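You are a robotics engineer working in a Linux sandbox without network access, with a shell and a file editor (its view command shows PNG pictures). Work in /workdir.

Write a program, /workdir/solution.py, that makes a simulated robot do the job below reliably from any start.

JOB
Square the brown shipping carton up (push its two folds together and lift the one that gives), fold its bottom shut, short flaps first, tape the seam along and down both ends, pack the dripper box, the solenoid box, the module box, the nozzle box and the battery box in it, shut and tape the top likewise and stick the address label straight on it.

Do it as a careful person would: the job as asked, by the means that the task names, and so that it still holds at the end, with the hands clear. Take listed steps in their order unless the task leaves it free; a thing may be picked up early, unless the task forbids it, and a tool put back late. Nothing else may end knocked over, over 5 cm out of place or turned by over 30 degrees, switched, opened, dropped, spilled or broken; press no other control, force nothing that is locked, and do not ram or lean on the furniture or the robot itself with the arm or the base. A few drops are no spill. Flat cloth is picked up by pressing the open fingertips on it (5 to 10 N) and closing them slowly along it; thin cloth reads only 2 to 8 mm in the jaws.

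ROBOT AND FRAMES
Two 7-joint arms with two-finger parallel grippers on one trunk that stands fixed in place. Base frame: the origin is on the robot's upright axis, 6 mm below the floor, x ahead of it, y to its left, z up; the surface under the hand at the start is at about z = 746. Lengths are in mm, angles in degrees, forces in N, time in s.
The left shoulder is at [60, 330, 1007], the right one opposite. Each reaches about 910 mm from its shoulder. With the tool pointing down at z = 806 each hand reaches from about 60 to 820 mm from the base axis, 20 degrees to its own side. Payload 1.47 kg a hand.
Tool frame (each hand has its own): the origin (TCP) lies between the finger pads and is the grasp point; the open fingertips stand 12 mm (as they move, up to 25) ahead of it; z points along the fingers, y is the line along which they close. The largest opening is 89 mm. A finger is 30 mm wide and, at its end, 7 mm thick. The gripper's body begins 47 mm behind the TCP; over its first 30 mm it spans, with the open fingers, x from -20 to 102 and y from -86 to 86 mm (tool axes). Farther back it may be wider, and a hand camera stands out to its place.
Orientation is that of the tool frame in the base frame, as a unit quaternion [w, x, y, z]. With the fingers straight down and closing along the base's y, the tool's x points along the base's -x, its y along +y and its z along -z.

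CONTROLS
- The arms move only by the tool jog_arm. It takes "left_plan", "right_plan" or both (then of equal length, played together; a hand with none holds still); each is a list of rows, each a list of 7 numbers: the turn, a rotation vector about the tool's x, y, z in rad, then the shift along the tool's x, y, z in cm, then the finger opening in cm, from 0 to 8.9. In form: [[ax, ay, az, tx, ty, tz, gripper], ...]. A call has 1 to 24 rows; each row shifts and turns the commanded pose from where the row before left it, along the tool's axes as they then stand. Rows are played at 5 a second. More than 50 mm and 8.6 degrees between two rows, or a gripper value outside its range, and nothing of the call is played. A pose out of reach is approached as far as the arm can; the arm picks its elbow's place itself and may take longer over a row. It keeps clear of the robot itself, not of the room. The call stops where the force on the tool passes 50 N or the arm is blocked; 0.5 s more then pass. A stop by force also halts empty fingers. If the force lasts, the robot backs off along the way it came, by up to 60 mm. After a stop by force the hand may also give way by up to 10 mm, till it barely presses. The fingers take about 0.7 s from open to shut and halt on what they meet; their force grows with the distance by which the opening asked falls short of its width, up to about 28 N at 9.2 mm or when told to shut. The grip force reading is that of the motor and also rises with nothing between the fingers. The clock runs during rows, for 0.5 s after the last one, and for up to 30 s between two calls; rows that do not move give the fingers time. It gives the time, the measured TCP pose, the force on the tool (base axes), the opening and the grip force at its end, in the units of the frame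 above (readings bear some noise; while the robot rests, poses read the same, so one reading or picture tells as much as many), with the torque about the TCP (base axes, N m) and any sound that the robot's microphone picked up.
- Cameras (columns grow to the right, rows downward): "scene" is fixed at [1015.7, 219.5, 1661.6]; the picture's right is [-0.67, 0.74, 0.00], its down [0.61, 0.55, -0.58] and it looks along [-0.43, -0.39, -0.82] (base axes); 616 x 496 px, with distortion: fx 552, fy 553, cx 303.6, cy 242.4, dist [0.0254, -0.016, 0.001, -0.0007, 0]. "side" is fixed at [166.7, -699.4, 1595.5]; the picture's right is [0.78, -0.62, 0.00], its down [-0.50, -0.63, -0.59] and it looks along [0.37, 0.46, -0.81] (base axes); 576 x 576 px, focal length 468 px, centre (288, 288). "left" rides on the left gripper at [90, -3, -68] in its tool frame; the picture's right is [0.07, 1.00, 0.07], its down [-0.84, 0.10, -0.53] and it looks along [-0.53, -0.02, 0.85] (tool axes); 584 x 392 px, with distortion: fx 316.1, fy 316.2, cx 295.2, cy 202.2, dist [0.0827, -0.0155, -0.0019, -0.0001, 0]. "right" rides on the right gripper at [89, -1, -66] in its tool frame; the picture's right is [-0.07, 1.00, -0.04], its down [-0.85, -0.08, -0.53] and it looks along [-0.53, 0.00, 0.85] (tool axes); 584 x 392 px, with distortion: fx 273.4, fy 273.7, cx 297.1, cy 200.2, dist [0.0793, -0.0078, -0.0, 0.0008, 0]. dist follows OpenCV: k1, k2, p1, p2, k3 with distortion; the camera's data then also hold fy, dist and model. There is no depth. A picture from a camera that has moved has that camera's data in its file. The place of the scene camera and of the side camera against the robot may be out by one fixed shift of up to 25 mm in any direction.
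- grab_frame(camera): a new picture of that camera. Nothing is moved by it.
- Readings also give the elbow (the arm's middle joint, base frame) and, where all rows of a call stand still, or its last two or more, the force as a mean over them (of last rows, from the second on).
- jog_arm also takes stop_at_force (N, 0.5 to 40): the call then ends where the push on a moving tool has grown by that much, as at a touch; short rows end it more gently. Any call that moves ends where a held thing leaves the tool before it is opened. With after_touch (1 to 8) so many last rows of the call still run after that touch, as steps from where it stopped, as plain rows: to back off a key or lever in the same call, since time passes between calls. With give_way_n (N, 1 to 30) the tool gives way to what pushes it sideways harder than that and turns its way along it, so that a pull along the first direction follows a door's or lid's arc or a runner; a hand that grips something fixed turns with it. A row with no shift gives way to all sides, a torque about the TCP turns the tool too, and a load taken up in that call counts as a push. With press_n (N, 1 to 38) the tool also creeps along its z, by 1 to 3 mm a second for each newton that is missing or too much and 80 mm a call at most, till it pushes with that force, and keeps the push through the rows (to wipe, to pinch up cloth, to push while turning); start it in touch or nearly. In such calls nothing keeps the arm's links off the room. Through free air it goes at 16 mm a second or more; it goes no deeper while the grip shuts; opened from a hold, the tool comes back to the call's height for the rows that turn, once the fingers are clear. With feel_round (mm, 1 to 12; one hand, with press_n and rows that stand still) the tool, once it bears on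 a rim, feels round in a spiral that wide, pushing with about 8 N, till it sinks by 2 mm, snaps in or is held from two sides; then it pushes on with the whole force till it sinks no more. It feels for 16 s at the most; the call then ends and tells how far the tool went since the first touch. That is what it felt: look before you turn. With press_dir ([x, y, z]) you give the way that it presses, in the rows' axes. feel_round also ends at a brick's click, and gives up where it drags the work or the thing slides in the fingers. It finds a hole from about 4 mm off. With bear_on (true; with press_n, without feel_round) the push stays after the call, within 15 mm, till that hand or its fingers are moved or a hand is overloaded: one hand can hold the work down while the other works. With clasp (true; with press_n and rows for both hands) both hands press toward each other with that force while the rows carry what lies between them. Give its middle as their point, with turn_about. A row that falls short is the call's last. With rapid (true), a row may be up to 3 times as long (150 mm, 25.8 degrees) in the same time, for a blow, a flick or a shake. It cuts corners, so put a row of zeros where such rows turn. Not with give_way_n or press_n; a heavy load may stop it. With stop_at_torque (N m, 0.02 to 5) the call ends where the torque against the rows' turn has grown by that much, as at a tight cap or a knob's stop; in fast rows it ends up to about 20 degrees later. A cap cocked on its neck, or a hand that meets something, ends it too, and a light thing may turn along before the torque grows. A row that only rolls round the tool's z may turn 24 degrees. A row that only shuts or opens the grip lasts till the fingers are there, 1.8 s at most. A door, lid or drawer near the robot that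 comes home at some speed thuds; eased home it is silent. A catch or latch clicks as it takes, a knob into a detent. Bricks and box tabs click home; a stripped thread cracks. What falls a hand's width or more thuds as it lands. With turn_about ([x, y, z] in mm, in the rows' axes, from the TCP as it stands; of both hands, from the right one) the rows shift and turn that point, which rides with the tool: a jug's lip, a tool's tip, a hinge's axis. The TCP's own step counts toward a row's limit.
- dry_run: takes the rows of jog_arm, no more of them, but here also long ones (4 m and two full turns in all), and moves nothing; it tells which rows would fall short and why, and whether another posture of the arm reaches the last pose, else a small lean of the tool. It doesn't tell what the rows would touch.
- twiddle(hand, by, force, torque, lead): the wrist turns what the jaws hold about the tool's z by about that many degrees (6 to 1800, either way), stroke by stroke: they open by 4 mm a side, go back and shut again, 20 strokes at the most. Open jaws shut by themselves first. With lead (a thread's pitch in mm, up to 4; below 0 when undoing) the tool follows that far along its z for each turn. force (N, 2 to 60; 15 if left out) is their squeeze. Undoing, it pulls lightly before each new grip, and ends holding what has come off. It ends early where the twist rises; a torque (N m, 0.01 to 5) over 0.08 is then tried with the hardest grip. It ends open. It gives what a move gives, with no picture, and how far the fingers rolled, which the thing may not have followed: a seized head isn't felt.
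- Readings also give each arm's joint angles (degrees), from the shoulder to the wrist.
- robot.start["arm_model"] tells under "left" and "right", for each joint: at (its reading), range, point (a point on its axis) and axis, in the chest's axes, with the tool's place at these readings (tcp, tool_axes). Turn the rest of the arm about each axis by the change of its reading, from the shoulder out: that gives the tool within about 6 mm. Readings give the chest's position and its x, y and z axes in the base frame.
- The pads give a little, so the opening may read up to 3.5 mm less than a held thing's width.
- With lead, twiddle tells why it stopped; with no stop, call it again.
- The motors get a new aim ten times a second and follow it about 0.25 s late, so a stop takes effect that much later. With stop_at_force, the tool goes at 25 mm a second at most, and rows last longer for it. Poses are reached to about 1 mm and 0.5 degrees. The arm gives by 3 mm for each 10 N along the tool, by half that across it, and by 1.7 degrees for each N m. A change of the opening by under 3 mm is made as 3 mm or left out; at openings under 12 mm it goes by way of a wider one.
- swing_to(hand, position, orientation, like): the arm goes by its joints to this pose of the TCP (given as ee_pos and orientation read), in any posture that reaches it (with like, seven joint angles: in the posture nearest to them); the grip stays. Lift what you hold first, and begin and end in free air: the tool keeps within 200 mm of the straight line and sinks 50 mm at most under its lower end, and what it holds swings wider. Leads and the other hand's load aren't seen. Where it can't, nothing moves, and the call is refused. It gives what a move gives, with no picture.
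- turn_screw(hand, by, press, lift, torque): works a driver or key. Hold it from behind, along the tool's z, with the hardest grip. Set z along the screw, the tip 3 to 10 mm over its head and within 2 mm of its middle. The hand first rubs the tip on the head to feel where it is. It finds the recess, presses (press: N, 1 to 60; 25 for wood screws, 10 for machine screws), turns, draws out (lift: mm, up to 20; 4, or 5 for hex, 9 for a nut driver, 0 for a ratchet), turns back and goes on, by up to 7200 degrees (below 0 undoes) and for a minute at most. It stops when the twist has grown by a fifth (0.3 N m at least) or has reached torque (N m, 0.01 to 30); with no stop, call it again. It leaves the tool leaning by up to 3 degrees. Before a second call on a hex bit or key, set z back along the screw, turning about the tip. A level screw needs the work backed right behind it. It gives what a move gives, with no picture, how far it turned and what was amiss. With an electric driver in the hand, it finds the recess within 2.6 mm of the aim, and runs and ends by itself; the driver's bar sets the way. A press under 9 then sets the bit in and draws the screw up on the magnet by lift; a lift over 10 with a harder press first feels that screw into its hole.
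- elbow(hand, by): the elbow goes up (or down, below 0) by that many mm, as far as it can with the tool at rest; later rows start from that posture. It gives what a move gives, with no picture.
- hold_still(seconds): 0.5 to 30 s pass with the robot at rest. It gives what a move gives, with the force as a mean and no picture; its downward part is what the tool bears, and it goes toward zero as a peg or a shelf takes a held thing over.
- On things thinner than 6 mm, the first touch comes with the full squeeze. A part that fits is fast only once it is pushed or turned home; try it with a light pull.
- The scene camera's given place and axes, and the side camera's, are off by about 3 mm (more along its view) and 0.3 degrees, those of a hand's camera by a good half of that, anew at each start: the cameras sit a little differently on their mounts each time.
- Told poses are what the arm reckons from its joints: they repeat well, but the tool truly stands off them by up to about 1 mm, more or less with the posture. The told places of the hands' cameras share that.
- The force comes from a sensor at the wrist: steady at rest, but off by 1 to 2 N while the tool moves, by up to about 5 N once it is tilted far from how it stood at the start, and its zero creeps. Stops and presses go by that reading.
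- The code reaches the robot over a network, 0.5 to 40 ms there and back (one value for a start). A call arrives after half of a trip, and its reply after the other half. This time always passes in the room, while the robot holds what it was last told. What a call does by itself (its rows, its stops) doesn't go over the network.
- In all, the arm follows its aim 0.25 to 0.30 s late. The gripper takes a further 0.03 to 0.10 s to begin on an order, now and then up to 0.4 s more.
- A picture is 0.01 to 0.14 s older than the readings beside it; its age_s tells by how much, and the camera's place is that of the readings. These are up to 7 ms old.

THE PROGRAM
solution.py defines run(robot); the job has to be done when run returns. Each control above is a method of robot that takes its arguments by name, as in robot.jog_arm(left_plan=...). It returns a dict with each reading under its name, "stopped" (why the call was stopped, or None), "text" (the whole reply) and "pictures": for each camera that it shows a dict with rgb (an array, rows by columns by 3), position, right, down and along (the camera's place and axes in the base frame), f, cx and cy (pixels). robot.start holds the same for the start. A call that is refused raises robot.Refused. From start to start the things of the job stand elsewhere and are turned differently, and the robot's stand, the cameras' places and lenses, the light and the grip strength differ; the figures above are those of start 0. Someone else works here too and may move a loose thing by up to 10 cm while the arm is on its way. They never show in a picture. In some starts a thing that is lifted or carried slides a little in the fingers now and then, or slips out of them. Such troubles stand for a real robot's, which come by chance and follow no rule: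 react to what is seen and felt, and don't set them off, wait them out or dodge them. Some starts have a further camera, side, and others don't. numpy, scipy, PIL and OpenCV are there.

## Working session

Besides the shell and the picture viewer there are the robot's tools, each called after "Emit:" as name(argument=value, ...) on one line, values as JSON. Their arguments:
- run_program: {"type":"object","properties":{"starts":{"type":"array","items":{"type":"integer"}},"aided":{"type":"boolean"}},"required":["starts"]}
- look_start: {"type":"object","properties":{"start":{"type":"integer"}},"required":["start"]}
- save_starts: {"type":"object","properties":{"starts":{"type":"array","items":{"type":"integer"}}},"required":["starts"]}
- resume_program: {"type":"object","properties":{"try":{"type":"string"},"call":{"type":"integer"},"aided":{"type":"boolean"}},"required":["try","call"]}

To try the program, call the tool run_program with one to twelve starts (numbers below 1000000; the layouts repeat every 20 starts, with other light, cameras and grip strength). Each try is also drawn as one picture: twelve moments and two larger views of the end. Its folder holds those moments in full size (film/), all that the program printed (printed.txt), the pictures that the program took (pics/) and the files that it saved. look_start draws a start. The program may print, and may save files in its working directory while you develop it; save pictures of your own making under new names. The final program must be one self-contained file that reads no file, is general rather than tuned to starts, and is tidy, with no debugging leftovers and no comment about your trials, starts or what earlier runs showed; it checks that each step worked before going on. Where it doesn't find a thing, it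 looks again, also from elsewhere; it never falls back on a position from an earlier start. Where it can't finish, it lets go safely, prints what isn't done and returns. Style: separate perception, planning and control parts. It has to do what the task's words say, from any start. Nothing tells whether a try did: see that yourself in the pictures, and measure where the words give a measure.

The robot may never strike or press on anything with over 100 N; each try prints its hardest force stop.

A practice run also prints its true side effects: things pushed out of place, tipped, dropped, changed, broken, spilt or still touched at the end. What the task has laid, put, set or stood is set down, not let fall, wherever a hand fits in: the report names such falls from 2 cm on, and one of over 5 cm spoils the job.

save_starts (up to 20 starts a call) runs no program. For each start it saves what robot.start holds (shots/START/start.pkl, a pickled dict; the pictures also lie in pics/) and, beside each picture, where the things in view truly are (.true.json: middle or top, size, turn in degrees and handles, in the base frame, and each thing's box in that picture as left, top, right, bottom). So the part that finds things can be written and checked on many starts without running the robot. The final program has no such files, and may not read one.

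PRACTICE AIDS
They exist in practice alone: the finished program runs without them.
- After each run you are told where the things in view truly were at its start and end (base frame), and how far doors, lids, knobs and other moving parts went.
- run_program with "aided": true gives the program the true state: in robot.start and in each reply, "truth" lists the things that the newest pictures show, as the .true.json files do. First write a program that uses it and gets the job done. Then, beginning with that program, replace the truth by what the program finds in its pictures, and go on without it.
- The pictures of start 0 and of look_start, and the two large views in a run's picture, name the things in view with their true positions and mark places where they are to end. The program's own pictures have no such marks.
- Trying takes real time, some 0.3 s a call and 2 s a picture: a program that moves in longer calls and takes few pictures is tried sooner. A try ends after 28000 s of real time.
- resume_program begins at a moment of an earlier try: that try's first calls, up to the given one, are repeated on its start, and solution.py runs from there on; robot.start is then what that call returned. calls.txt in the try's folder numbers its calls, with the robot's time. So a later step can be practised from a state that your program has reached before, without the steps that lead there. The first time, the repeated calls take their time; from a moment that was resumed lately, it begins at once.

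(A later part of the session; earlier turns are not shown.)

```bash
cd /workdir && cat parts/22_things.py parts/24_carton.py
```

```text
COLOURS = {"dripper": (-0.45, 0.42), "solenoid": (0.68, 0.12), "module": (-0.45, 0.02), "nozzle": (-0.28, -0.40),
           "battery": (0.14, 0.9), "tape": (0.42, 0.66), "grey": (0.0, 0.0)}


def wood_tone(view):
    warm = view.tones[(view.free > 0) & (view.tones[..., 1:].sum(-1) > 0.2)]
    return np.median(warm, 0) if len(warm) > 500 else vec(4.7, 0.16, 0.26)


def colour_masks(view):
    """For each of the known colours, and for wood or board, the pixels that are nearest to it."""
    if view.masks is None:
        wood = wood_tone(view)
        cast = np.clip(wood[1:] - (0.15, 0.24), -0.12, 0.12) / 2
        palette = {**{name: cast + colour for name, colour in COLOURS.items()}, "wood": wood[1:]}
        nearest = np.argmin([np.square(view.tones[..., 1:] - colour.astype(np.float32)).sum(-1) for colour in palette.values()], 0)
        view.masks = {name: nearest == i for i, name in enumerate(palette)}
        view.masks["white"] = view.masks["grey"] & (view.tones[..., 0] > wood[0] + 0.15)
        view.masks["dark"] = view.masks["grey"] & (view.tones[..., 0] < wood[0] - 0.15)
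    return view.masks


def blobs(view, mask, z, least_area):
    """The middles of a mask's patches on a level, with their areas there."""
    mask = cv2.morphologyEx((mask * view.free).astype(np.uint8), cv2.MORPH_OPEN, np.ones((3, 3)))
    _, _, stats, middles = cv2.connectedComponentsWithStats(mask)
    if len(middles) < 2:
        return []
    points = view.on_level(middles[1:], z)
    areas = stats[1:, cv2.CC_STAT_AREA] * (view.depth(points) / view.K[0, 0]) ** 2
    return [(area, point) for area, point in zip(areas, points)
            if area > least_area and 0 < view.depth(point) < 900 and point[0] > 150]


def seeds(views, masks, z, least_area, apart, most):
    """A few separate places where the masks have large patches."""
    found = []
    for _, point in sorted((blob for pair in zip(views, masks) for blob in blobs(*pair, z, least_area)), key=lambda b: -b[0]):
        if all(norm(point - other) > apart for other in found):
            found.append(point)
    return found[:most]


class Outlines:
    """Tells how much weight of some pictures lies within the outlines of convex shapes."""

    def __init__(self, views, weights):
        self.views = views
        self.sums = [np.pad(np.cumsum(weight * view.free, 1, dtype=np.float32), ((1, 1), (0, 0)))
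                     for view, weight in zip(views, weights)]

    def weight(self, points, about):
        """The weight within the outline of some points, per square mm at the distance of `about`."""
        total = 0.0
        for view, sums in zip(self.views, self.sums):
            if view.depth(about) > 60:
                hull = cv2.convexHull(view.project(points).astype(np.float32))[:, 0]
                sides = np.roll(hull, -1, 0) - hull
                pixels = hull + sides * np.linspace(1 / 64, 63 / 64, 32)[:, None, None] + (-0.5, 1)
                running = ndimage.map_coordinates(sums, pixels.T[::-1], order=1, mode="nearest").mean(1)
                total += running @ sides[:, 1] * (view.depth(about) / view.K[0, 0]) ** 2
        return total


def climb(score, starts, steps, keep=2):
    """The best score near the most promising starts, and the parameters that give it."""
    results = []
    for start in sorted(starts, key=score)[-keep:]:
        simplex = np.vstack([np.zeros(len(steps)), np.eye(len(steps))])
        result = optimize.minimize(lambda x: -score(start + x * steps), simplex[0], method="Nelder-Mead",
                                   options={"initial_simplex": simplex, "xatol": 0.02, "fatol": np.inf, "maxfev": 250})
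        results.append((-result.fun, start + result.x * steps))
    return max(results, key=score_of)


def share(views, name, points):
    """The largest part of some points that one of the views shows in a colour."""
    return max(np.mean(view.sees(points) * view.sample(points, colour_masks(view)[name].astype(np.float32))) for view in views)


def find_box(views, name, level, elsewhere=()):
    """A box that lies on any of its faces, outside some blocks; None if it is not to be seen."""
    found = []
    for seed in seeds(views, [colour_masks(view)[name] for view in views], level + 25, 500, 50, 5):
        if any(block.distance(seed) < 0 for block in elsewhere):
            continue
        seeing = [view for view in views if view.sees(seed[None])[0]] or views
        outlines = Outlines(seeing, [1.15 * masks[name] - 0.85 * masks["wood"] + 0.3 * masks["white"] - 0.15
                                     for masks in map(colour_masks, seeing)])
        for order, odds in (((0, 1, 2), 1.0), ((0, 2, 1), 0.93), ((1, 2, 0), 0.93)):
            def box(x):
                half = BOX_SIZES[name][list(order)] * np.clip(x[3], 0.88, 1.12) / 2
                return placed(x, level + half[2], x[2], half)
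            score, best = climb(lambda x: outlines.weight(box(x).corners(), seed),
                                [vec(*seed[:2], yaw, 1) for yaw in range(0, 180, 15)], vec(6, 6, 8, 0.05))
            if share(seeing, name, box(best).points(8)) > 0.3:
                found.append((odds * score / len(seeing), box(best)))
    return max(found, key=score_of, default=(0, None))[1]


def gun_parts(gun):
    """The red hub's face, the red handle, and a ring on the face of the roll of tape."""
    circle = np.array([heading(angle) for angle in range(0, 360, 20)])
    parts = (GUN_ROLL + 37 * circle - 27 * Z, spanning((-150, -23), (6.5, 26.5), (-14, 14)).corners(), GUN_ROLL + 46 * circle - 25 * Z)
    return [gun.centre + part @ gun.R.T for part in parts]


def fit_gun(views, gun_of, starts, steps):
    about = gun_of(starts[0]).at(*GUN_ROLL)
    outlines = Outlines(views, [2.0 * colour_masks(view)["solenoid"] - 1 for view in views])
    score, best = climb(lambda x: sum(outlines.weight(part, about) for part in gun_parts(gun_of(x))[:2]), starts, steps)
    return score, gun_of(best)


def find_gun(views, level):
    def gun_of(x):
        R = rot(Z, x[2]) @ rot(X, 180)
        return Block(at_height(x, level + GUN_HALF[2]) - R @ GUN_ROLL, R, GUN_HALF)

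    found = []
    for seed in seeds(views, [colour_masks(view)["solenoid"] for view in views], level + 56, 1500, 50, 4):
        score, gun = fit_gun(views, gun_of, [vec(*seed[:2], yaw) for yaw in range(0, 360, 6)], vec(5, 5, 3))
        hub, handle = (part.mean(0) + (part - part.mean(0)) * 0.7 for part in gun_parts(gun)[:2])
        if min(share(views, "solenoid", hub), share(views, "solenoid", handle)) >= 0.5:
            found.append((score, gun))
    return max(found, key=score_of, default=(0, None))[1]


def feeder_under(label):
    return Block(label.at(25.5, 0, -FEEDER_HALF[2]), label.R, FEEDER_HALF)


def over_bench(view, bench):
    """The pixels that look onto the bench, or onto something that stands on it."""
    mask = np.zeros(view.free.shape, np.uint8)
    points = Block(bench.at(0, 0, bench.half[2]), bench.R, (bench.half - 12) * (1, 1, 0)).points(20)
    cv2.fillConvexPoly(mask, cv2.convexHull(view.project(points[view.depth(points) > 100]).astype(np.int32)), 1)
    return mask > 0


def find_label(views, bench):
    """The white label on its dark feeder."""
    z = bench.at(0, 0, bench.half[2])[2] + 2 * FEEDER_HALF[2] + 0.4
    masks, zones = [colour_masks(view) for view in views], [over_bench(view, bench) for view in views]
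    white = Outlines(views, [2.0 * cv2.morphologyEx(mask["white"].astype(np.uint8), cv2.MORPH_CLOSE, np.ones((5, 5))) - 1
                             for mask in masks])
    dark = Outlines(views, [(2.0 * mask["dark"] - 1) * zone for mask, zone in zip(masks, zones)])
    found = []
    for seed in seeds(views, [mask["dark"] & zone for mask, zone in zip(masks, zones)], z, 1500, 80, 4):
        def score(x):
            label = placed(x, z, x[2], LABEL_HALF)
            feeder, hidden = feeder_under(label), Block(label.at(12, 0, 0), label.R, LABEL_HALF - 12 * X)
            return (white.weight(label.corners(), seed)
                    + 0.3 * (dark.weight(feeder.corners(), seed) - dark.weight(hidden.corners(), seed)))

        middles = [point for point in seeds(views, [mask["white"] for mask in masks], z, 2000, 25, 30) if norm(point - seed) < 110]
        if middles:
            value, best = climb(score, [vec(*point[:2], yaw) for point in middles for yaw in range(0, 360, 20)], vec(6, 6, 6), 3)
            label = placed(best, z, best[2], LABEL_HALF)
            rim = Block(label.at(72, 0, 0), label.R, vec(5, 45, 0))
            if share(views, "white", label.points(6)) > 0.35 and share(views, "dark", rim.points(5)) > 0.4:
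                found.append((value, label))
    return max(found, key=score_of, default=(0, None))[1]


def find_leaflet(views, bench):
    """The leaflet's stand, as a block behind the sheet that leans on it."""
    level, half = bench.at(0, 0, bench.half[2])[2], vec(60, 210, 148)
    zones = [over_bench(view, bench) for view in views]
    masks = [colour_masks(view)["grey"] & ~colour_masks(view)["dark"] & zone for view, zone in zip(views, zones)]
    outlines = Outlines(views, [(2.0 * mask - 1) * zone for mask, zone in zip(masks, zones)])

    def sheet(x, thickness):
        return spanning((0, thickness), (-half[1], half[1]), (0, 2 * half[2]), at_height(x, level), rot(Z, x[2]) @ rot(Y, 27))

    found = []
    for seed in seeds(views, masks, level, 15000, 120, 3):
        starts = [vec(*point[:2], yaw) for yaw in range(-40, 41, 10)
                  for point in level_grid(seed, yaw, (-170, -110, -50), (-120, -60, 0, 60, 120)).reshape(-1, 3)]
        found.append(climb(lambda x: outlines.weight(sheet(x, 0).points(150), bench.centre), starts, vec(25, 25, 5)))
    score, best = max(found, key=score_of, default=(0, None))
    return sheet(best, 2 * half[0]) if score > 0 else None


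def pieces(*corners, length=45):
    """A line through some points, cut into short segments."""
    segments = []
    for a, b in zip(corners, corners[1:]):
        points = np.linspace(a, b, 1 + max(1, round(norm(np.subtract(b, a)) / length)))
        segments += zip(points, points[1:])
    return segments


class Edges:
    """Tells how well straight segments lie on edges of a picture."""

    def __init__(self, view, blur):
        self.view = view
        tones = cv2.GaussianBlur(view.tones * np.float32((1, 2.5, 2)), (0, 0), blur) * math.hypot(blur, 1)
        self.slopes = [slope * view.free[..., None] for slope in np.gradient(tones, axis=(1, 0))]

    def contrast(self, segments):
        """From 0 to 1 for each segment, given by its two ends."""
        ends = self.view.project(segments)
        start, span = ends[..., 0, :], ends[..., 1, :] - ends[..., 0, :]
        pixels = start[..., None, :] + span[..., None, :] * np.linspace(0.06, 0.94, 8)[:, None]
        dx, dy = (sample_pixels(slope, pixels).mean(-2) for slope in self.slopes)
        step = np.linalg.norm(dx * span[..., 1:] - dy * span[..., :1], axis=-1) / (np.linalg.norm(span, axis=-1) + 3)
        return step / (step + 0.025)


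def moved(segments, places):
    """Segments of a thing's own frame, for each of its places (x, y, z, yaw)."""
    places = np.atleast_2d(places)
    turns = Rotation.from_rotvec(np.radians(places[:, 3:]) * Z).as_matrix()
    return np.einsum("nij,skj->nski", turns, np.asarray(segments, float)) + places[:, None, None, :3]


def slot_candidates(views, z):
    """Places and headings of two dark slots in line, as between the flaps of the flat carton."""
    pitch, found = 2.0, []
    grid = level_grid(vec(500, -150, z), 0, *[np.arange(-520, 520, pitch)] * 2)
    darkness, count = 0, 1e-3
    for view in views:
        thin = cv2.morphologyEx(view.tones[..., 0], cv2.MORPH_BLACKHAT, np.ones((11, 11)))
        board = cv2.blur(colour_masks(view)["wood"].astype(np.float32), (21, 21)) > 0.7
        seen = view.sees(grid)
        darkness = darkness + cv2.dilate(view.sample(grid, np.clip(thin - 0.15, 0, 0.4) * board), np.ones((3, 3))) * seen
        count = count + seen
    darkness, middle = (darkness / count).astype(np.float32), (len(grid) - 1) / 2
    for angle in range(0, 180, 2):
        turn = cv2.getRotationMatrix2D((middle, middle), angle, 1)
        line = cv2.blur(cv2.warpAffine(darkness, turn, darkness.shape, flags=cv2.WARP_INVERSE_MAP), (1, int(80 / pitch)))
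        gap = int(FLAP / pitch)
        pair = np.sqrt(np.abs(np.roll(line, gap, 0) * np.roll(line, -gap, 0))) - line
        _, score, _, spot = cv2.minMaxLoc(pair)
        column, row = turn @ (*spot, 1)
        found.append((score, vec(*(grid[0, 0] + pitch * vec(row, column, 0)), angle + 90)))
    return [place for score, place in sorted(found, key=lambda pair: -pair[0])[:3] if score > 0.06]


def find_flat_carton(views, level):
    """The flat carton. Its slots lie nearer to the fold of the short wall, which tells left from right."""
    left, right, wide = 1 - 2 * SIDE, 2 * END - 5, FLAT_HALF[1]
    outline = pieces((0, wide, 0), (right, wide, -2), (right, -wide, -2), (0, -wide, 0),
                     (left, -wide, -6), (left, wide, -6), (0, wide, 0))
    slots = [segment for x in (-2, 2) for side in (-1, 1) for segment in pieces((x, side * 47, 0), (x, side * 131, 0))]
    places = [place + (0, 0, 0, turn) for place in slot_candidates(views, level + 13) for turn in (0, 180)]
    for blur in (2.0, 0.7):
        edges = [Edges(view, blur) for view in views]
        rated = [climb(lambda x: sum(edge.contrast(moved(outline + slots, np.insert(x, 2, level + 13))).sum() for edge in edges),
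                       [np.delete(place, 2)], vec(3, 3, 1)) for place in places]
        places = [np.insert(x, 2, level + 13) for _, x in sorted(rated, key=lambda pair: -pair[0])]
    if not places:
        return None
    *slot, yaw = places[0]
    return placed(slot + heading(yaw) * (left + right) / 2, level + FLAT_HALF[2], wrap(yaw), FLAT_HALF)
```

```bash
cd /workdir && cat parts/30_planning.py
```

```text
# ======================================================================================
# PLANNING
# ======================================================================================

class Arm:
    """Kinematics and bulk of one arm. Every method works on many postures at once."""

    HAND_BALLS = np.array([
        (0, -28, -68, 25), (0, 28, -68, 25), (0, -20, -112, 33), (0, 20, -112, 33), (-42, 0, -101, 22),
        (0, 0, -160, 46), (0, 0, -210, 42), (0, 0, -260, 46), (92, 0, -83, 19), (60, 0, -106, 10)], float)
    ARM_RADII = vec(65, 65, 90, 60, 50, 50, 58)

    def __init__(self, model, chest):
        self.rest = vec(*model["at"])
        self.limits = np.array(model["range"], float)
        self.points = np.array(model["point"], float) + chest
        self.axes = np.array([unit(a) for a in model["axis"]])
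        self.tcp = vec(*model["tcp"]) + chest
        self.tool = Rotation.from_matrix(np.array(model["tool_axes"]).T).as_matrix()
        self.skew = [np.cross(np.eye(3), a) for a in self.axes]
        self.shoulder = self.points[0]
        spread = np.random.default_rng(0).uniform(-1, 1, (72, 7))
        self.seeds = vec(0, 0, 0, 110, 0, 50, 0) + spread * vec(130, 70, 130, 50, 150, 90, 160)

    def forward(self, q):
        """TCP, tool axes, and each joint's point and axis."""
        R = np.broadcast_to(np.eye(3), q.shape[:-1] + (3, 3))
        t = np.zeros(q.shape[:-1] + (3,))
        angles = np.radians(q - self.rest)[..., None, None]
        points, axes = [], []
        for i, K in enumerate(self.skew):
            points.append(R @ self.points[i] + t)
            axes.append(R @ self.axes[i])
            a = angles[..., i, :, :]
            R = R @ (np.eye(3) + np.sin(a) * K + (1 - np.cos(a)) * (K @ K))
            t = points[-1] - R @ self.points[i]
        return R @ self.tcp + t, R @ self.tool, np.stack(points, -2), np.stack(axes, -2)

    def converge(self, q, pose, rounds):
        """Move postures to a pose by the least joint motion, as the robot's own control does."""
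        for _ in range(rounds):
            p, R, points, axes = self.forward(q)
            error = np.hstack([(pose.p - p) / 300, Rotation.from_matrix(pose.R @ R.transpose(0, 2, 1)).as_rotvec()])
            size = np.linalg.norm(error, axis=1)
            if size.max() < 2e-3:
                break
            error *= np.minimum(1, 0.4 / np.maximum(size, 1e-9))[:, None]
            Jt = np.concatenate([np.cross(axes, p[:, None] - points) / 300, axes], 2)
            change = Jt @ np.linalg.solve(Jt.transpose(0, 2, 1) @ Jt + 1e-3 * np.eye(6), error[..., None])
            q = np.clip(q + np.degrees(change[..., 0]), self.limits[:, 0], self.limits[:, 1])
        return q, size < 6e-3

    def postures(self, pose, near):
        """A spread of different postures that reach a pose."""
        q, good = self.converge(np.vstack([near, self.seeds]), pose, 40)
        q = q[good]
        return q[np.sort(np.unique(np.round(q / 12), axis=0, return_index=True)[1])]

    def follow(self, q, rows):
        """The postures along the rows from each starting posture, and whether each got through."""
        trail, good = [], np.ones(len(q), bool)
        for pose in rows:
            q = q.copy()
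            if good.any():
                q[good], good[good.copy()] = self.converge(q[good], pose, 5)
            trail.append(q)
        return np.stack(trail, 1), good

    def balls(self, q, opening, load=None):
        """Centres and radii of balls that cover the arm, the hand and what it carries."""
        p, R, points, axes = self.forward(q)
        shoulder, upper, elbow, wrist = (points[..., i, :] for i in (0, 2, 3, 4))
        along = axes[..., 4, :] * np.sign(np.sum(axes[..., 4, :] * (wrist - elbow), -1, keepdims=True))
        arm = np.stack([(shoulder + upper) / 2, upper * .8 + shoulder * .2, elbow,
                        wrist - 235 * along, wrist - 160 * along, wrist - 85 * along, wrist], -2)
        fingers = [(0, side * (opening / 2 + 4), tip_reach(opening) - back, 13) for side in (-1, 1) for back in (14, 38)]
        knuckles = [(0, side * (40 + opening * .38), -46 - opening * .2, 13) for side in (-1, 1)]
        local = np.vstack([self.HAND_BALLS, knuckles, fingers] + ([] if load is None else [load]))
        hand = p[..., None, :] + local[:, :3] @ np.swapaxes(R, -1, -2)
        return np.concatenate([arm, hand], -2), np.concatenate([self.ARM_RADII, local[:, 3]])

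    def self_clearance(self, centres, radii):
        """Gap between the hand and the arm's own column, upper arm and forearm."""
        n = len(self.ARM_RADII)
        gaps = np.linalg.norm(centres[..., n:, None, :] - centres[..., None, :n - 2, :], axis=-1)
        gaps = (gaps - radii[n:, None] - radii[None, :n - 2]).min((-1, -2))
        offset = centres[..., n - 3:, :] - self.shoulder
        offset[..., 2] = np.maximum(offset[..., 2], 0)
        return np.minimum(gaps, (np.linalg.norm(offset, axis=-1) - radii[n - 3:] - 85).min(-1))


Bulk = namedtuple("Bulk", "centres radii late", defaults=(False,))
Bulk.__doc__ = "The balls of an arm in one or more postures; if `late`, they count only at the end of a path."


class MotionPlanner:
    """Chooses postures and ways that keep the arms within their ranges and off the room.

    `other` is the bulk of the other arm. `touched` names the obstacles, or the other hand,
    that the hand itself is meant to come close to; the arm still keeps off them.
    """

    def __init__(self, start):
        chest = vec(*start["chest position"])
        self.arms = {hand: Arm(start["arm_model"][hand], chest) for hand in OTHER}
        self.obstacles = {"mast": Block(chest, np.eye(3), vec(40, 40, 900))}
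        self.loads = {LEFT: None, RIGHT: None}

    def supposing(self, loads=(), **obstacles):
        """A planner for a later time, when loads and obstacles have changed; None stands for a thing that is gone."""
        later = copy.copy(self)
        later.loads = {**self.loads, **dict(loads)}
        later.obstacles = {name: block for name, block in {**self.obstacles, **obstacles}.items() if block}
        return later

    @staticmethod
    def rows(path, start=None):
        return densify({0: start or path[0]}, {0: path}, 35, 8)[0]

    def bulk(self, hand, postures, opening):
        few = postures[np.unique(np.linspace(0, len(postures) - 1, 7).astype(int))]
        return Bulk(*self.arms[hand].balls(few, opening, self.loads[hand]))

    def clearance(self, hand, q, opening, other=None, touched=()):
        arm, links = self.arms[hand], len(Arm.ARM_RADII)
        centres, radii = arm.balls(q, opening, self.loads[hand])
        gap = arm.self_clearance(centres, radii)
        for theirs in [] if other is None else other.centres:
            apart = distance.cdist(centres.reshape(-1, 3), theirs).reshape(centres.shape[:-1] + (len(theirs),))
            if OTHER[hand] in touched:
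                apart[..., links:, links:] = np.inf
            gap = np.minimum(gap, (apart - radii[:, None] - other.radii).min((-1, -2)))
        for name, block in self.obstacles.items():
            count = links if name in touched else None
            gap = np.minimum(gap, (block.distance(centres[..., :count, :]) - radii[:count]).min(-1))
        return gap

    def rate(self, hand, starts, rows, other=None, touched=()):
        """Score the rows as played from each starting posture; above zero means safe."""
        arm = self.arms[hand]
        trail, good = arm.follow(starts, rows)
        score = np.full(len(starts), -1e3)
        if good.any():
            q = trail[good]
            gap = self.clearance(hand, q, rows[-1].g, None if other and other.late else other, touched).min(1)
            gap = np.minimum(gap, self.clearance(hand, q[:, -1], rows[-1].g, other, touched))
            slack = np.minimum(q - arm.limits[:, 0], arm.limits[:, 1] - q).min((1, 2))
            jump = np.abs(np.diff(np.concatenate([starts[good, None], q], 1), axis=1)).max((1, 2))
            bend = q[..., 3].min(1)
            score[good] = np.min([gap, 1.5 * (slack - 4), 2.5 * (26 - jump), bend - 32], 0)
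        return score, trail

    def straight_way(self, hand, q, here, path, other, beside, touched):
        """Poses that lead from here to the start of a path without a change of posture, or None."""
        for rise in (None, 0, 90):
            top = max(here.p[2], path[0].p[2]) + (rise or 0)
            way = [pose._replace(p=at_height(pose.p, top)) for pose in (here, path[0]) if rise is not None] + path[:1]
            score, trail = self.rate(hand, q[None], self.rows(way, here), other)
            if score[0] > 10:
                return way if self.rate(hand, trail[:, -1], self.rows(path), beside, touched)[0][0] > 10 else None
        return None

    def joint_way(self, hand, start, goal, opening, other):
        """Postures that lead from start to goal by straight moves of the joints, or None."""
        arm = self.arms[hand]
        ends = self.clearance(hand, np.array([start, goal]), opening, other)

        def clear(a, b, gap_a, gap_b):
            t = np.linspace(0, 1, 25)
            q = a[..., None, :] + (b - a)[..., None, :] * t[:, None]
            wanted = np.minimum(20, np.minimum(gap_a - 2 + 60 * t, gap_b - 2 + 60 * (1 - t)))
            return (self.clearance(hand, q, opening, other) >= wanted).all(-1)

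        if clear(start, goal, *ends):
            return [goal]
        random = np.random.default_rng(0)
        for spread in (15, 30, 50, 80):
            via = start + (goal - start) * random.uniform(0, 1, (120, 1)) + random.normal(0, spread, (120, 7))
            via = np.clip(via, arm.limits[:, 0] + 8, arm.limits[:, 1] - 8)
            via = via[(self.clearance(hand, via, opening, other) > 25) & (via[:, 3] > 40)]
            if len(via):
                via = via[clear(start, via, ends[0], 99) & clear(via, goal, 99, ends[1])]
            if len(via):
                length = np.linalg.norm(via - start, axis=1) + np.linalg.norm(via - goal, axis=1)
                return [via[length.argmin()], goal]
        return None

    def best_trails(self, hand, path, near, other=None, touched=()):
        """The series of postures in which a path can be played, the best first, with their scores."""
        arm = self.arms[hand]
        starts = arm.postures(path[0], near)
        if not len(starts):
            return [], []
        score, trail = self.rate(hand, starts, self.rows(path), other, touched)
        elbow = arm.forward(trail)[2][..., 3, 2].min(1) - arm.shoulder[2]
        merit = np.minimum(score, 25) + elbow / 25 - np.abs(starts - near)[:, :6].sum(1) / 45
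        order = [i for i in np.argsort(-merit) if score[i] > 0]
        return trail[order], score[order]

    def expected_bulk(self, hand, path, near, touched):
        """The room that an arm will most likely take up on a path."""
        trails = self.best_trails(hand, path, near, None, touched)[0]
        return self.bulk(hand, trails[0], path[-1].g) if len(trails) else None

    def pairing(self, holding, working, near, touched):
        """The margin, and the right arm's bulk, with which it works while the left stays at the end of its path."""
        ends, scores = self.best_trails(LEFT, holding, self.arms[LEFT].rest, None, touched)
        best = 0, None
        for trail, score in zip(*self.best_trails(RIGHT, working, near, None, touched)) if len(ends) else ():
            if min(score, 18) > best[0]:
                bulk = Bulk(*self.arms[RIGHT].balls(trail[::3], 0, self.loads[RIGHT]), late=True)
                margin = min(score, np.minimum(scores, self.clearance(LEFT, ends[:, -1], 0, bulk, touched)).max())
                best = max(best, (margin, bulk), key=score_of)
        return best

    def margin(self, paths, touched=()):
        """How safely the arms could play paths, given by hand, in their best postures."""
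        least = np.inf
        for hand, path in paths.items():
            least = min(least, max(self.best_trails(hand, path, self.arms[hand].rest, None, touched)[1], default=0))
            if least <= 0:
                break
        return least

    def safest(self, variants, touched=()):
        """The first list of stages that leaves a good margin, or else the one that leaves the most."""
        rated = []
        for stages in variants:
            rated.append((self.margin(whole(stages), touched), stages))
            if rated[-1][0] >= 18:
                break
        return max(rated, key=score_of, default=(0, None))
```

```bash
cd /workdir && cat parts/40_moves.py
```

```text
Stage = namedtuple("Stage", "paths step touch", defaults=(40.0, None))
Stage.__doc__ = "Paths by hand, played together at `step` mm a row; a force of `touch` ends them."


def whole(stages):
    paths = {}
    for stage in stages:
        for hand, path in stage.paths.items():
            paths.setdefault(hand, []).extend(path)
    return paths


def both(pose_of, *arguments):
    """The same path for either hand: one pose for each tuple of arguments."""
    return {hand: [pose_of(hand, *values) for values in arguments] for hand in OTHER}


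def sweep(first, last, step=10):
    return np.linspace(first, last, 1 + math.ceil(abs(last - first) / step))


def leaning(x, lean):
    """Tool axes with the fingers down, tipped by an angle toward x, the side of the camera."""
    return frame(x * sind(lean) - Z * cosd(lean), x)


def viewing_poses(target, reach, direction, near):
    """Poses from which a hand's camera sees a point along a direction, those most like a given pose first."""
    camera, sight = vec(90, 0, -67), rot(Y, -24)
    turns = [frame(direction, heading(yaw)) @ sight.T for yaw in range(0, 360, 45)]
    turns.sort(key=lambda R: angle_between(R, near.R))
    return [Pose(target - unit(direction) * reach - R @ camera, R, WIDE) for R in turns]


def upright_turns(near):
    return sorted((leaning(heading(yaw), 0) for yaw in range(0, 360, 45)), key=lambda R: angle_between(R, near.R))


def room_at(points, bench, things):
    """How far points lie from the nearest thing, and within the bench's edges."""
    inside = (bench.half - np.abs((points - bench.centre) @ bench.R))[..., :2].min(-1)
    return np.min([thing.distance(points) for thing in things], 0), inside


def free_spots(bench, things, near, radius):
    """Points of the bench with room around them, the roomier and nearer ones first."""
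    points = Block(bench.at(0, 0, bench.half[2]), bench.R, bench.half * (1, 1, 0)).points(20)
    room = np.minimum(*room_at(points + Z * 5, bench, things))
    order = np.argsort(np.linalg.norm((points - near)[:, :2], axis=1) / 4 - np.minimum(room, radius + 40))
    return points[order[room[order] > radius]]


def standing_places(bench, things):
    """Free places for the carton, from the one that suits two arms best to ones that differ more from it."""
    level, ideal, scale = bench.at(0, 0, bench.half[2])[2], vec(480, -165, -80), vec(45, 45, 9)
    ring = Block(np.zeros(3), np.eye(3), vec(END + 12, STANDING, 0)).points(25)
    chosen = []
    for place in sorted(map(np.array, itertools.product(range(390, 631, 15), range(-300, 1, 15), range(-100, -54, 5))),
                        key=lambda place: norm((place - ideal) / scale)):
        if len(chosen) < 20 and all(norm((place - other) / scale) > 0.8 for other in chosen):
            carton = carton_at(place, level + 20, place[2])
            if (room_at(carton.corners(), bench, things[:1])[1].min() > 15
                    and room_at(carton.centre + ring @ carton.R.T, bench, things)[0].min() > 12):
                chosen.append(place)
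    return [carton_at(place, level + STANDING, place[2]) for place in chosen]


def hand_gap(pose, blocks):
    """The least distance between the gripper and some blocks."""
    parts = hand_blocks(pose.g)
    points = pose.p + np.vstack([part.points(10 if i < 4 else 25) for i, part in enumerate(parts)]) @ pose.R.T
    return min((block.distance(points).min() for block in blocks), default=np.inf)


def squaring_stages(flat, slide, flips):
    """Push the folds together, lift the right one, and bend the walls past square so that they stay up.

    The carton slides to the right as it rises, which leaves the left hand room to lean away from it.
    """
    u, v = flat.R[:, 0], flat.R[:, 1]

    def finger(hand, angle, along, up, tilt):
        fold = flat.at(slide * min(1, (1 - cosd(angle)) / (1 - cosd(80))) - flat.half[0], 0, 2 - flat.half[2])
        R = rot(v, OUTWARD[hand] * tilt) @ frame(-Z, v * flips[hand])
        return tip_pose(fold + u * along + Z * up, R, y=-7 * OUTWARD[hand] * np.sign(R[:, 1] @ u))

    def at_fold(hand, angle, squeeze=0, above=0):
        if hand == RIGHT:
            return finger(hand, angle, 222 + 180 * cosd(angle) - squeeze, 180 * sind(angle) - 6 + above, 0)
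        tilt = np.clip(angle - 35, 0, 45)
        return finger(hand, angle, squeeze, 14 * sind(tilt) + above, tilt)

    def at_wall(angle, radius, tilt=45):
        return finger(RIGHT, 90, 222 + radius * cosd(angle), radius * sind(angle), tilt)

    def on_top(angle, above=0):
        return finger(RIGHT, 90, 180 + 184 * cosd(angle), 184 * sind(angle) + 12 + above, 45)

    return [
        Stage(both(at_fold, (2, -7, 90), (2, -7, 16))),
        Stage(both(at_fold, (2, -7)), 5, 5),
        Stage(both(at_fold, (2, 15)), 4),
        Stage(both(at_fold, (5, 15), (8, 14), (12, 10), (16, 7), (20, 4), (30, 2)), 5),
        Stage(both(at_fold, *[(angle,) for angle in sweep(35, 80, 5)]), 12),
        Stage({RIGHT: [at_wall(80, 174, tilt) for tilt in (15, 30, 45)]
               + [at_wall(angle, 170) for angle in sweep(85, 100, 5)] + [on_top(110)]}, 10),
        Stage({LEFT: [at_fold(LEFT, 80, -10), at_fold(LEFT, 80, -80, 65), at_fold(LEFT, 80, -130, 210)]}),
        Stage({RIGHT: [on_top(angle) for angle in sweep(115, 136, 5)]}, 8),
        Stage({RIGHT: [on_top(angle) for angle in sweep(130, 95, 5)] + [on_top(70, 50)]}, 12)]


def tipping_stages(start, goal, level, azimuth, turn, flip):
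    """Clasp the carton by its end walls, lift it, tip it about its length and set it down."""

    def clasp(hand, share, z, gap):
        u = heading(start.yaw + wrap(goal.yaw - start.yaw) * share)
        up = rot(-u, azimuth + turn * share) @ Z
        centre = at_height(start.centre + (goal.centre - start.centre) * share, z)
        return tip_pose(centre + OUTWARD[hand] * u * (END + 1 + gap), frame(-OUTWARD[hand] * u - up, up * flip), 60, x=15 * flip)

    first, high, last = start.centre[2], level + 180, goal.centre[2]
    return [
        Stage(both(clasp, (0, first + 70, 50), (0, first, 22))),
        Stage(both(clasp, (0, first, -7)), 6),
        Stage(both(clasp, (0, first + 10, -7), *[(share, high, -7) for share in np.linspace(0, 1, 16)], (1, last + 7, -7)), 15),
        Stage(both(clasp, (1, last - 10, -7)), 3, 2),
        Stage(both(clasp, (1, last, 14)), 7),
        Stage(both(clasp, (1, last + 15, 25), (1, last + 70, 50)))]


def tipping_variants(start, goal, level, turn):
    """Ways to tip the carton; hands that end low stay nearly upright, to keep the knuckles off the bench."""
    ends = (30, 15) if goal.centre[2] - level < LYING - 10 else (60, 45, 30) if turn > 0 else (30, 45, 60)
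    return [tipping_stages(start, goal, level, math.copysign(end, turn) - turn, turn, flip) for flip in (-1, 1) for end in ends]


class Flaps:
    """Paths for folding the upper flaps of the carton and for holding them shut.

    A push from the side would only shove the light carton away. So a fingertip bears down on the
    flap's edge, which pins the carton, and leads it inward till the flap can be pressed from above.
    Each such path begins over the edge, and its second pose is on the edge.
    """

    def __init__(self, carton):
        self.carton = carton
        self.u, self.n = carton.R[:, 0], carton.R[:, 1]
        self.low = leaning(self.u * cosd(33) - self.n * sind(33), 55)

    def point(self, out, angle, radius, along=0):
        """A point of the flap of the wall that faces `out`."""
        reach, hinge = (END, SHORT_HINGE) if abs(out @ self.u) > 0.5 else (SIDE, LONG_HINGE)
        return self.carton.at(along, 0, hinge) + out * (reach - 1) + (Z * cosd(angle) - out * sind(angle)) * radius

    def on_face(self, out, angle, R, along=0):
        normal = out * cosd(angle) + Z * sind(angle)
        return touching(self.point(out, angle, 60, along) + 2 * normal, normal, R)

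    def by_edge(self, out, along, turn_at):
        path = [tip_pose(self.point(out, angle, FLAP - sunk, along), turn_at(angle))
                for angle, sunk in ((0, 5), (8, 5), (16, 4), (24, 3), (32, 2), (42, 1))]
        return [shifted(path[0], Z * 40)] + path

    def short(self, hand, angle):
        def turn_at(angle):
            return leaning(self.u, -OUTWARD[hand] * min(10 + angle * 0.4, 25))

        out = OUTWARD[hand] * self.u
        return self.by_edge(out, 0, turn_at) + [self.on_face(out, a, turn_at(a)) for a in sweep(70, angle)]

    def off_short(self, hand, angle):
        path = self.short(hand, angle)
        return path[:6:-1] + [shifted(path[6], Z * 55 + OUTWARD[hand] * self.u * 30)]

    def across_short(self, above):
        """Wide open over both short flaps, leaning back from the far long flap."""
        back = 2 + np.clip(above - 15, 0, 50) / 2
        return touching(self.carton.at(0, -back, SHORT_HINGE + 2 + above), Z, leaning(self.n, 12), WIDE)

    def far(self):
        def turn_at(angle):
            return rot(self.u, -min(14 + angle * 0.4, 30)) @ frame(self.u * 0.55 - Z, self.n)

        return self.by_edge(self.n, -65, turn_at) + [self.on_face(self.n, a, turn_at(a), -65) for a in (60, 75, 90)]

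    def near(self):
        """It ends with the fingertip across the seam, holding both long flaps."""
        def turn_at(angle):
            return leaning(self.n, 10 - angle / 9)

        return (self.by_edge(-self.n, 45, turn_at)
                + [tip_pose(self.point(-self.n, angle, FLAP, 45), turn_at(angle)) for angle in (58, 74, 90)])

    def on_seam(self, above):
        return tip_pose(self.carton.at(-80, 0, LID + above), self.low, 56, x=-15)

    def on_corner(self, above):
        return tip_pose(self.carton.at(-80, 66, LID + above), self.low, 0, x=-15)

    def to_seam(self):
        return [shifted(self.far()[-1], Z * 35), self.on_seam(35), self.on_seam(0)]

    def to_corner(self):
        return [self.on_seam(20), self.on_corner(20), self.on_corner(0)]

    def left_path(self):
        """All that the left hand does from the long flaps on till the seam is taped."""
        return self.far() + self.to_seam() + self.to_corner()


def gun_grasps(gun):
    """The hand leans toward the handle's end, so that the handle comes to rest under the gripper."""
    return [Pose(gun.at(*GUN_GRIP), leaning(gun.R[:, 0], lean), 56) for lean in (44, 36, 28)]


def gun_as_held():
    gun = Block(np.zeros(3), rot(X, 180), GUN_HALF)
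    return gun.relative_to(Pose(gun.at(*GUN_GRIP), leaning(X, 46), 0))


def gun_balls(held):
    spots = ((38, -9, 62), (100, 30, 32), (138, 45, 32), (-100, 15, 22), (-135, 15, 22))
    return np.array([[*held.at(x, y, 0), radius] for x, y, radius in spots])


class TapeRun:
    """The way of the gun's roller: up the right wall, along the seam and down the left wall.

    A place on it is the distance to the left of the carton's middle, the height over the lid,
    and the slope of the handle.
    """

    WALL, TOP, TAB, STEEP, SHALLOW = END + 14, 12.0, -55.0, 85, 42

    def __init__(self, carton, held):
        self.carton, self.held = carton, held
        self.ahead = -carton.R[:, 0]

    def pose(self, along, up, slope):
        x = -self.ahead * cosd(slope) - Z * sind(slope)
        y = self.ahead * sind(slope) - Z * cosd(slope)
        R = np.column_stack([x, y, np.cross(x, y)])
        return self.held.carrier(self.carton.at(-along, 0, LID + up) - R @ GUN_ROLLER, R)

    def place(self, pose):
        offset = self.held.carried_by(pose).at(*GUN_ROLLER) - self.carton.at(0, 0, LID)
        return offset @ self.ahead, offset[2]

    def lead_in(self):
        return [self.pose(-self.WALL - gap, up, self.STEEP) for gap, up in ((55, 40), (30, self.TAB), (7, self.TAB))]

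    def climb(self, wall):
        places = ((wall, -2), (wall + 4, 4), (wall + 12, 7), (-85, 7))
        return [self.pose(along, up, self.STEEP) for along, up in places]

    def first_half(self, top):
        return [self.pose(10, top, self.STEEP)]

    def second_half(self, top):
        places = ((105, top), (118, 8), (127, 2), (133, -8), (133, -18))
        return ([self.pose(10 + 95 * share, top, self.STEEP + (self.SHALLOW - self.STEEP) * share) for share in np.arange(1, 8) / 8]
                + [self.pose(along, up, self.SHALLOW) for along, up in places])

    def descent(self, wall):
        return [self.pose(wall, self.TAB, self.SHALLOW)]

    def cut(self):
        """Raising the handle while going back over the carton draws the blade through the tape."""
        return [self.pose(*place) for place in ((150, self.TAB, self.SHALLOW), (150, -20, self.SHALLOW), (165, 30, self.SHALLOW),
                                                (150, 70, self.STEEP), (-60, 80, self.STEEP))]

    def path(self):
        return (self.lead_in() + self.climb(-self.WALL) + self.first_half(7) + self.second_half(7)
                + self.descent(self.WALL) + self.cut())


class Packing:
    """Where the boxes go, and how the hand gets there between the raised flaps.

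    The camera points along the carton. The hand then fits only with its fingertips in a small range,
    which shifts with its lean, so some boxes are pushed to their places after they are set down.
    """

    def __init__(self, carton, packed):
        self.carton, self.packed = carton, packed
        self.floor = 8 - LID

    def target(self, name, half):
        aside = SIDE - 5 - half[1]
        along, across = {"dripper": (53, 0), "solenoid": (-42, aside), "module": (-42, -aside),
                         "nozzle": (-42, 0), "battery": (-42, -3)}[name]
        under = 2 * self.packed["nozzle"].half[2] if name == "battery" else 0
        return vec(along, across, self.floor + under + half[2])

    def setting_pose(self, name, held, opening):
        """The pose that sets a held box down as near to its place as the hand fits."""
        R = self.carton.R @ rot(Z, 0 if held.R[0, 0] > 0 else 180)
        pose = held.carrier(self.carton.at(*self.target(name, held.half)), R, opening)
        tips = (pose.p + pose.R[:, 2] * tip_reach(opening) - self.carton.centre) @ self.carton.R
        middle = vec(2.1 * math.degrees(math.asin(pose.R[:, 2] @ self.carton.R[:, 0])) - 26, 0, tips[2])
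        play = vec(16, SIDE - 59 - 0.38 * opening, 0)
        return shifted(pose, self.carton.R @ (np.clip(tips, middle - play, middle + play) - tips))

    def overhead(self, pose):
        return pose._replace(p=at_height(pose.p, self.carton.centre[2] + STANDING + 75))

    def pushing_path(self, name, box):
        """Over the box, down behind it and onward with shut fingers; None if it needs no push."""
        here = (box.centre - self.carton.centre) @ self.carton.R
        way = self.target(name, box.half) - here
        axis = int(abs(way[1]) > abs(way[0]))
        if abs(way[axis]) < 8:
            return None
        ahead = np.eye(3)[axis] * np.sign(way[axis])

        def finger(advance, height):
            along, across, _ = here + ahead * (advance - box.half[axis] - (15, 13)[axis])
            R = leaning(self.carton.R[:, 0], (along + 26) / 2.1)
            return touching(self.carton.at(along, across, self.floor + height), Z, R)

        over, length = 2 * box.half[2] + 10, abs(way[axis])
        return [finger(-6, over), finger(-6, 6), finger(length, 6), finger(length - 8, 6), finger(length - 20, over)]


def box_grasps(box, neighbours, leans, crosswise=False):
    """Grips across a box's width, or its length, for which the fingers have room."""
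    grasps = []
    for lean, axis, sign, offset in itertools.product(leans, (0, 1) if crosswise else (0,), (1, -1), (0, -12, 12)):
        x, width = box.R[:, axis] * sign, 2 * box.half[1 - axis]
        if lean > 20 and not crosswise:
            offset = -12 - offset / 3
        spot = box.at(0, 0, max(3 - box.half[2], box.half[2] - 27)) + x * offset
        pose = touching(spot, Z, leaning(x, lean), min(width, WIDE))
        for opening in (min(width + 22, WIDE), width + 13, width + 7):
            if width + 7 <= opening <= WIDE and hand_gap(opened(pose, opening), neighbours) > 2:
                grasps.append(opened(pose, opening))
                break
    return grasps


def label_grasps(label):
    """Nearly level grips on the end of the label that stands out of the feeder."""
    x, y = label.R[:, 0], label.R[:, 1]
    return [tip_pose(label.at(17 - label.half[0], 0, 0), frame(x * cosd(pitch) - Z * sind(pitch), y * side))
            for pitch in (14, 22) for side in (1, -1)]


def work_paths(standing, level):
    """The most demanding paths, by hand, that the work on a carton at some place calls for."""
    upright = carton_at(standing.centre, level + UPRIGHT, standing.yaw)
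    for carton in (standing, upright):
        flaps = Flaps(carton)
        yield {LEFT: flaps.left_path(), RIGHT: TapeRun(carton, gun_as_held()).path()}
    deep = Pose(upright.at(-42, 30, -20), leaning(upright.R[:, 0], -8), 50)
    yield {LEFT: [Packing(upright, {}).overhead(deep), deep]}
```

```bash
cd /workdir && cat parts/50_control.py
```

```text
# ======================================================================================
# CONTROL
# ======================================================================================

class Slipped(Failed):
    """What a hand held has left its fingers."""


class NoWay(Failed):
    """An arm cannot get to where it is wanted."""


class Hands:
    """Moves the two hands by poses in the base frame and keeps their readings."""

    def __init__(self, robot):
        self.robot = robot
        self.reading = robot.start
        self.planner = MotionPlanner(robot.start)
        self.aim = {hand: opened(self.pose(hand), WIDE) for hand in OTHER}

    def call(self, control, **arguments):
        reply = getattr(self.robot, control)(**arguments)
        if "left_ee_pos" in reply:
            self.reading = reply
        return reply

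    def pose(self, hand):
        w, x, y, z = self.reading[hand + "_orientation"]
        return Pose(vec(*self.reading[hand + "_ee_pos"]), Rotation.from_quat([x, y, z, w]).as_matrix(), self.width(hand))

    def width(self, hand):
        return float(self.reading[hand + "_width"])

    def force(self, hand):
        return vec(*self.reading[hand + "_wrist_force"])

    def torque(self, hand):
        return vec(*self.reading[hand + "_torque"])

    def joints(self, hand):
        return vec(*self.reading[hand + "_joint angles"])

    def bulk(self, hand, path=None):
        """The room that an arm takes up now, or will take up on a path."""
        q = self.joints(hand)[None]
        if path is None:
            return self.planner.bulk(hand, q, self.width(hand))
        return self.planner.bulk(hand, self.planner.arms[hand].follow(q, self.planner.rows(path))[0][0], path[-1].g)

    def view(self, picture):
        """A picture, with the parts marked that show the robot itself."""
        view = View(picture)
        for hand in OTHER:
            pose, (centres, radii, _) = self.pose(hand), self.bulk(hand)
            view.cover(block.carried_by(pose) for block in hand_blocks(pose.g))
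            view.cover(Block(centres[0, i], view.axes.T, vec(1, 1, 0.5) * radii[i]) for i in range(len(Arm.ARM_RADII)))
        return view

    def look(self, camera):
        return self.view(self.call("grab_frame", camera=camera)["pictures"][camera])

    def wait(self, seconds):
        self.call("hold_still", seconds=float(seconds))

    def resync(self, hand):
        self.aim[hand] = opened(self.pose(hand), self.aim[hand].g)

    @staticmethod
    def row(start, goal):
        twist = Rotation.from_matrix(start.R.T @ goal.R).as_rotvec()
        return [*twist.tolist(), *(start.R.T @ (goal.p - start.p) / 10).tolist(), float(goal.g) / 10]

    def move(self, paths, step=40.0, turn=8.0, touch=None):
        """Play paths, given by hand, at `step` mm a row. With `touch`, stop at that force and tell so."""
        paths = {hand: [path] if isinstance(path, Pose) else path for hand, path in paths.items()}
        rows = densify(self.aim, paths, step, turn)
        options = {} if touch is None else {"stop_at_force": float(touch)}
        count = len(next(iter(rows.values())))
        size = math.ceil(count / math.ceil(count / 24))
        for first in range(0, count, size):
            part = {hand: [self.aim[hand]] + rows[hand][first:first + size] for hand in paths}
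            plans = {hand + "_plan": list(map(self.row, poses, poses[1:])) for hand, poses in part.items()}
            reply = self.call("jog_arm", **plans, **options)
            self.aim.update({hand: poses[-1] for hand, poses in part.items()})
            trouble = reply["stopped"] or next((key for key in reply if "out of reach" in key), None)
            if trouble:
                for hand in OTHER:
                    self.resync(hand)
                if touch is not None and "as much as was asked" in trouble:
                    return True
                raise (Slipped if "left the tool" in trouble else Failed)(trouble)
        return False

    def play(self, *stages):
        """Play stages one after the other, and tell whether a touch ended them."""
        return any(self.move(stage.paths, step=stage.step, touch=stage.touch) for stage in stages)

    def bear(self, hand, direction, force, unloaded, travel):
        """Creep till a hand pushes with a force. Unlike a stop at a touch, this keeps the other hand's push."""
        gone = 0.0
        for _ in range(16):
            missing = force - (unloaded - self.force(hand)) @ direction
            if abs(missing) < 0.2 * force:
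                return
            step = 3.0 if missing > 0.85 * force else float(np.clip(missing / 1.8, -4, 4))
            gone += step
            if gone > travel:
                break
            self.shift(hand, direction * step)
        raise Failed(f"the {hand} hand finds nothing firm to press on")

    def shift(self, hand, by, **options):
        return self.move({hand: shifted(self.aim[hand], by)}, **options)

    def grip(self, hand, opening):
        self.move({hand: [opened(self.aim[hand], opening)] * 2})
        return self.width(hand)

    def settle(self, hand, pose):
        """In free air, take out what the hand stands off a pose."""
        actual = self.pose(hand)
        if norm(actual.p - pose.p) > 1.3 or angle_between(actual.R, pose.R) > 0.6 or self.aim[hand].g != pose.g:
            self.resync(hand)
            self.move({hand: pose})

    def swing(self, hand, way):
        """Go through postures by the joints, in stretches short enough to be foreseen."""
        arm = self.planner.arms[hand]
        for goal in way:
            start = self.joints(hand)
            for count in range(1, 9):
                t = np.linspace(0, 1, 8 * count + 1)
                places = arm.forward(start + (goal - start) * t[:, None])[0]
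                chords = np.column_stack([np.interp(t, t[::8], places[::8, i]) for i in range(3)])
                if np.linalg.norm(places - chords, axis=1).max() < 120 and (chords - places)[:, 2].max() < 35:
                    break
            for k in range(1, count + 1):
                q = start + (goal - start) * k / count
                p, R = arm.forward(q)[:2]
                x, y, z, w = Rotation.from_matrix(R).as_quat().tolist()
                reply = self.call("swing_to", hand=hand, position=p.tolist(), orientation=[w, x, y, z], like=q.tolist())
                self.resync(hand)
                if reply["stopped"]:
                    raise (Slipped if "left the tool" in reply["stopped"] else Failed)(reply["stopped"])

    def approach(self, hand, paths, touched=(), beside=None):
        """Bring a hand through free air to the start of one of some paths, in a posture that suits all of it.

        `beside` is where the other arm will be meanwhile, if not where it is. Returns the path's index.
        """
        planner, other = self.planner, self.bulk(OTHER[hand])
        beside = beside or other
        for index, path in enumerate(paths):
            way = planner.straight_way(hand, self.joints(hand), self.aim[hand], path, other, beside, touched)
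            if way:
                self.move({hand: way}, step=45)
                self.settle(hand, path[0])
                return index
        for index, path in enumerate(paths):
            for trail in planner.best_trails(hand, path, self.joints(hand), beside, touched)[0][:4]:
                way = planner.joint_way(hand, self.joints(hand), trail[0], self.width(hand), other)
                if way is None:
                    continue
                try:
                    self.swing(hand, way)
                except self.robot.Refused:
                    continue
                self.settle(hand, path[0])
                return index
        raise NoWay(f"the {hand} arm finds no clear way")

    def park(self, hand):
        """Take a hand out of the other's way, up and to its own side."""
        side = 1 if hand == LEFT else -1
        here = self.aim[hand]
        turns = sorted((frame(X * lean - Z, heading(yaw)) for lean in (0, 0.5) for yaw in range(0, 360, 45)),
                       key=lambda R: angle_between(R, here.R))
        height = self.planner.arms[hand].shoulder[2] + 90
        self.approach(hand, [[Pose(vec(410, side * y, height), R, here.g)] for y in (450, 300) for R in turns[:6]])

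    def approach_both(self, paths, touched=()):
        """Bring both hands to the starts of paths that they are to play together."""
        touched = (*touched, LEFT, RIGHT)
        for first, clear_away in ((LEFT, False), (RIGHT, False), (LEFT, True), (RIGHT, True)):
            second = OTHER[first]
            expected = self.planner.expected_bulk(second, paths[second], self.joints(second), touched)
            if expected is None:
                break
            try:
                if clear_away:
                    self.park(second)
                self.approach(first, [paths[first]], touched, expected)
                self.approach(second, [paths[second]], touched, self.bulk(first, paths[first]))
                return
            except NoWay:
                continue
        raise NoWay("the arms find no clear way")

    def look_at(self, hand, target, reach, slants=(-Z,)):
        """A picture of a point from a distance, along one of some directions."""
        poses = [pose for slant in slants for pose in viewing_poses(target, reach, slant, self.aim[hand])]
        self.approach(hand, [[pose] for pose in poses])
        return self.look(hand)
```

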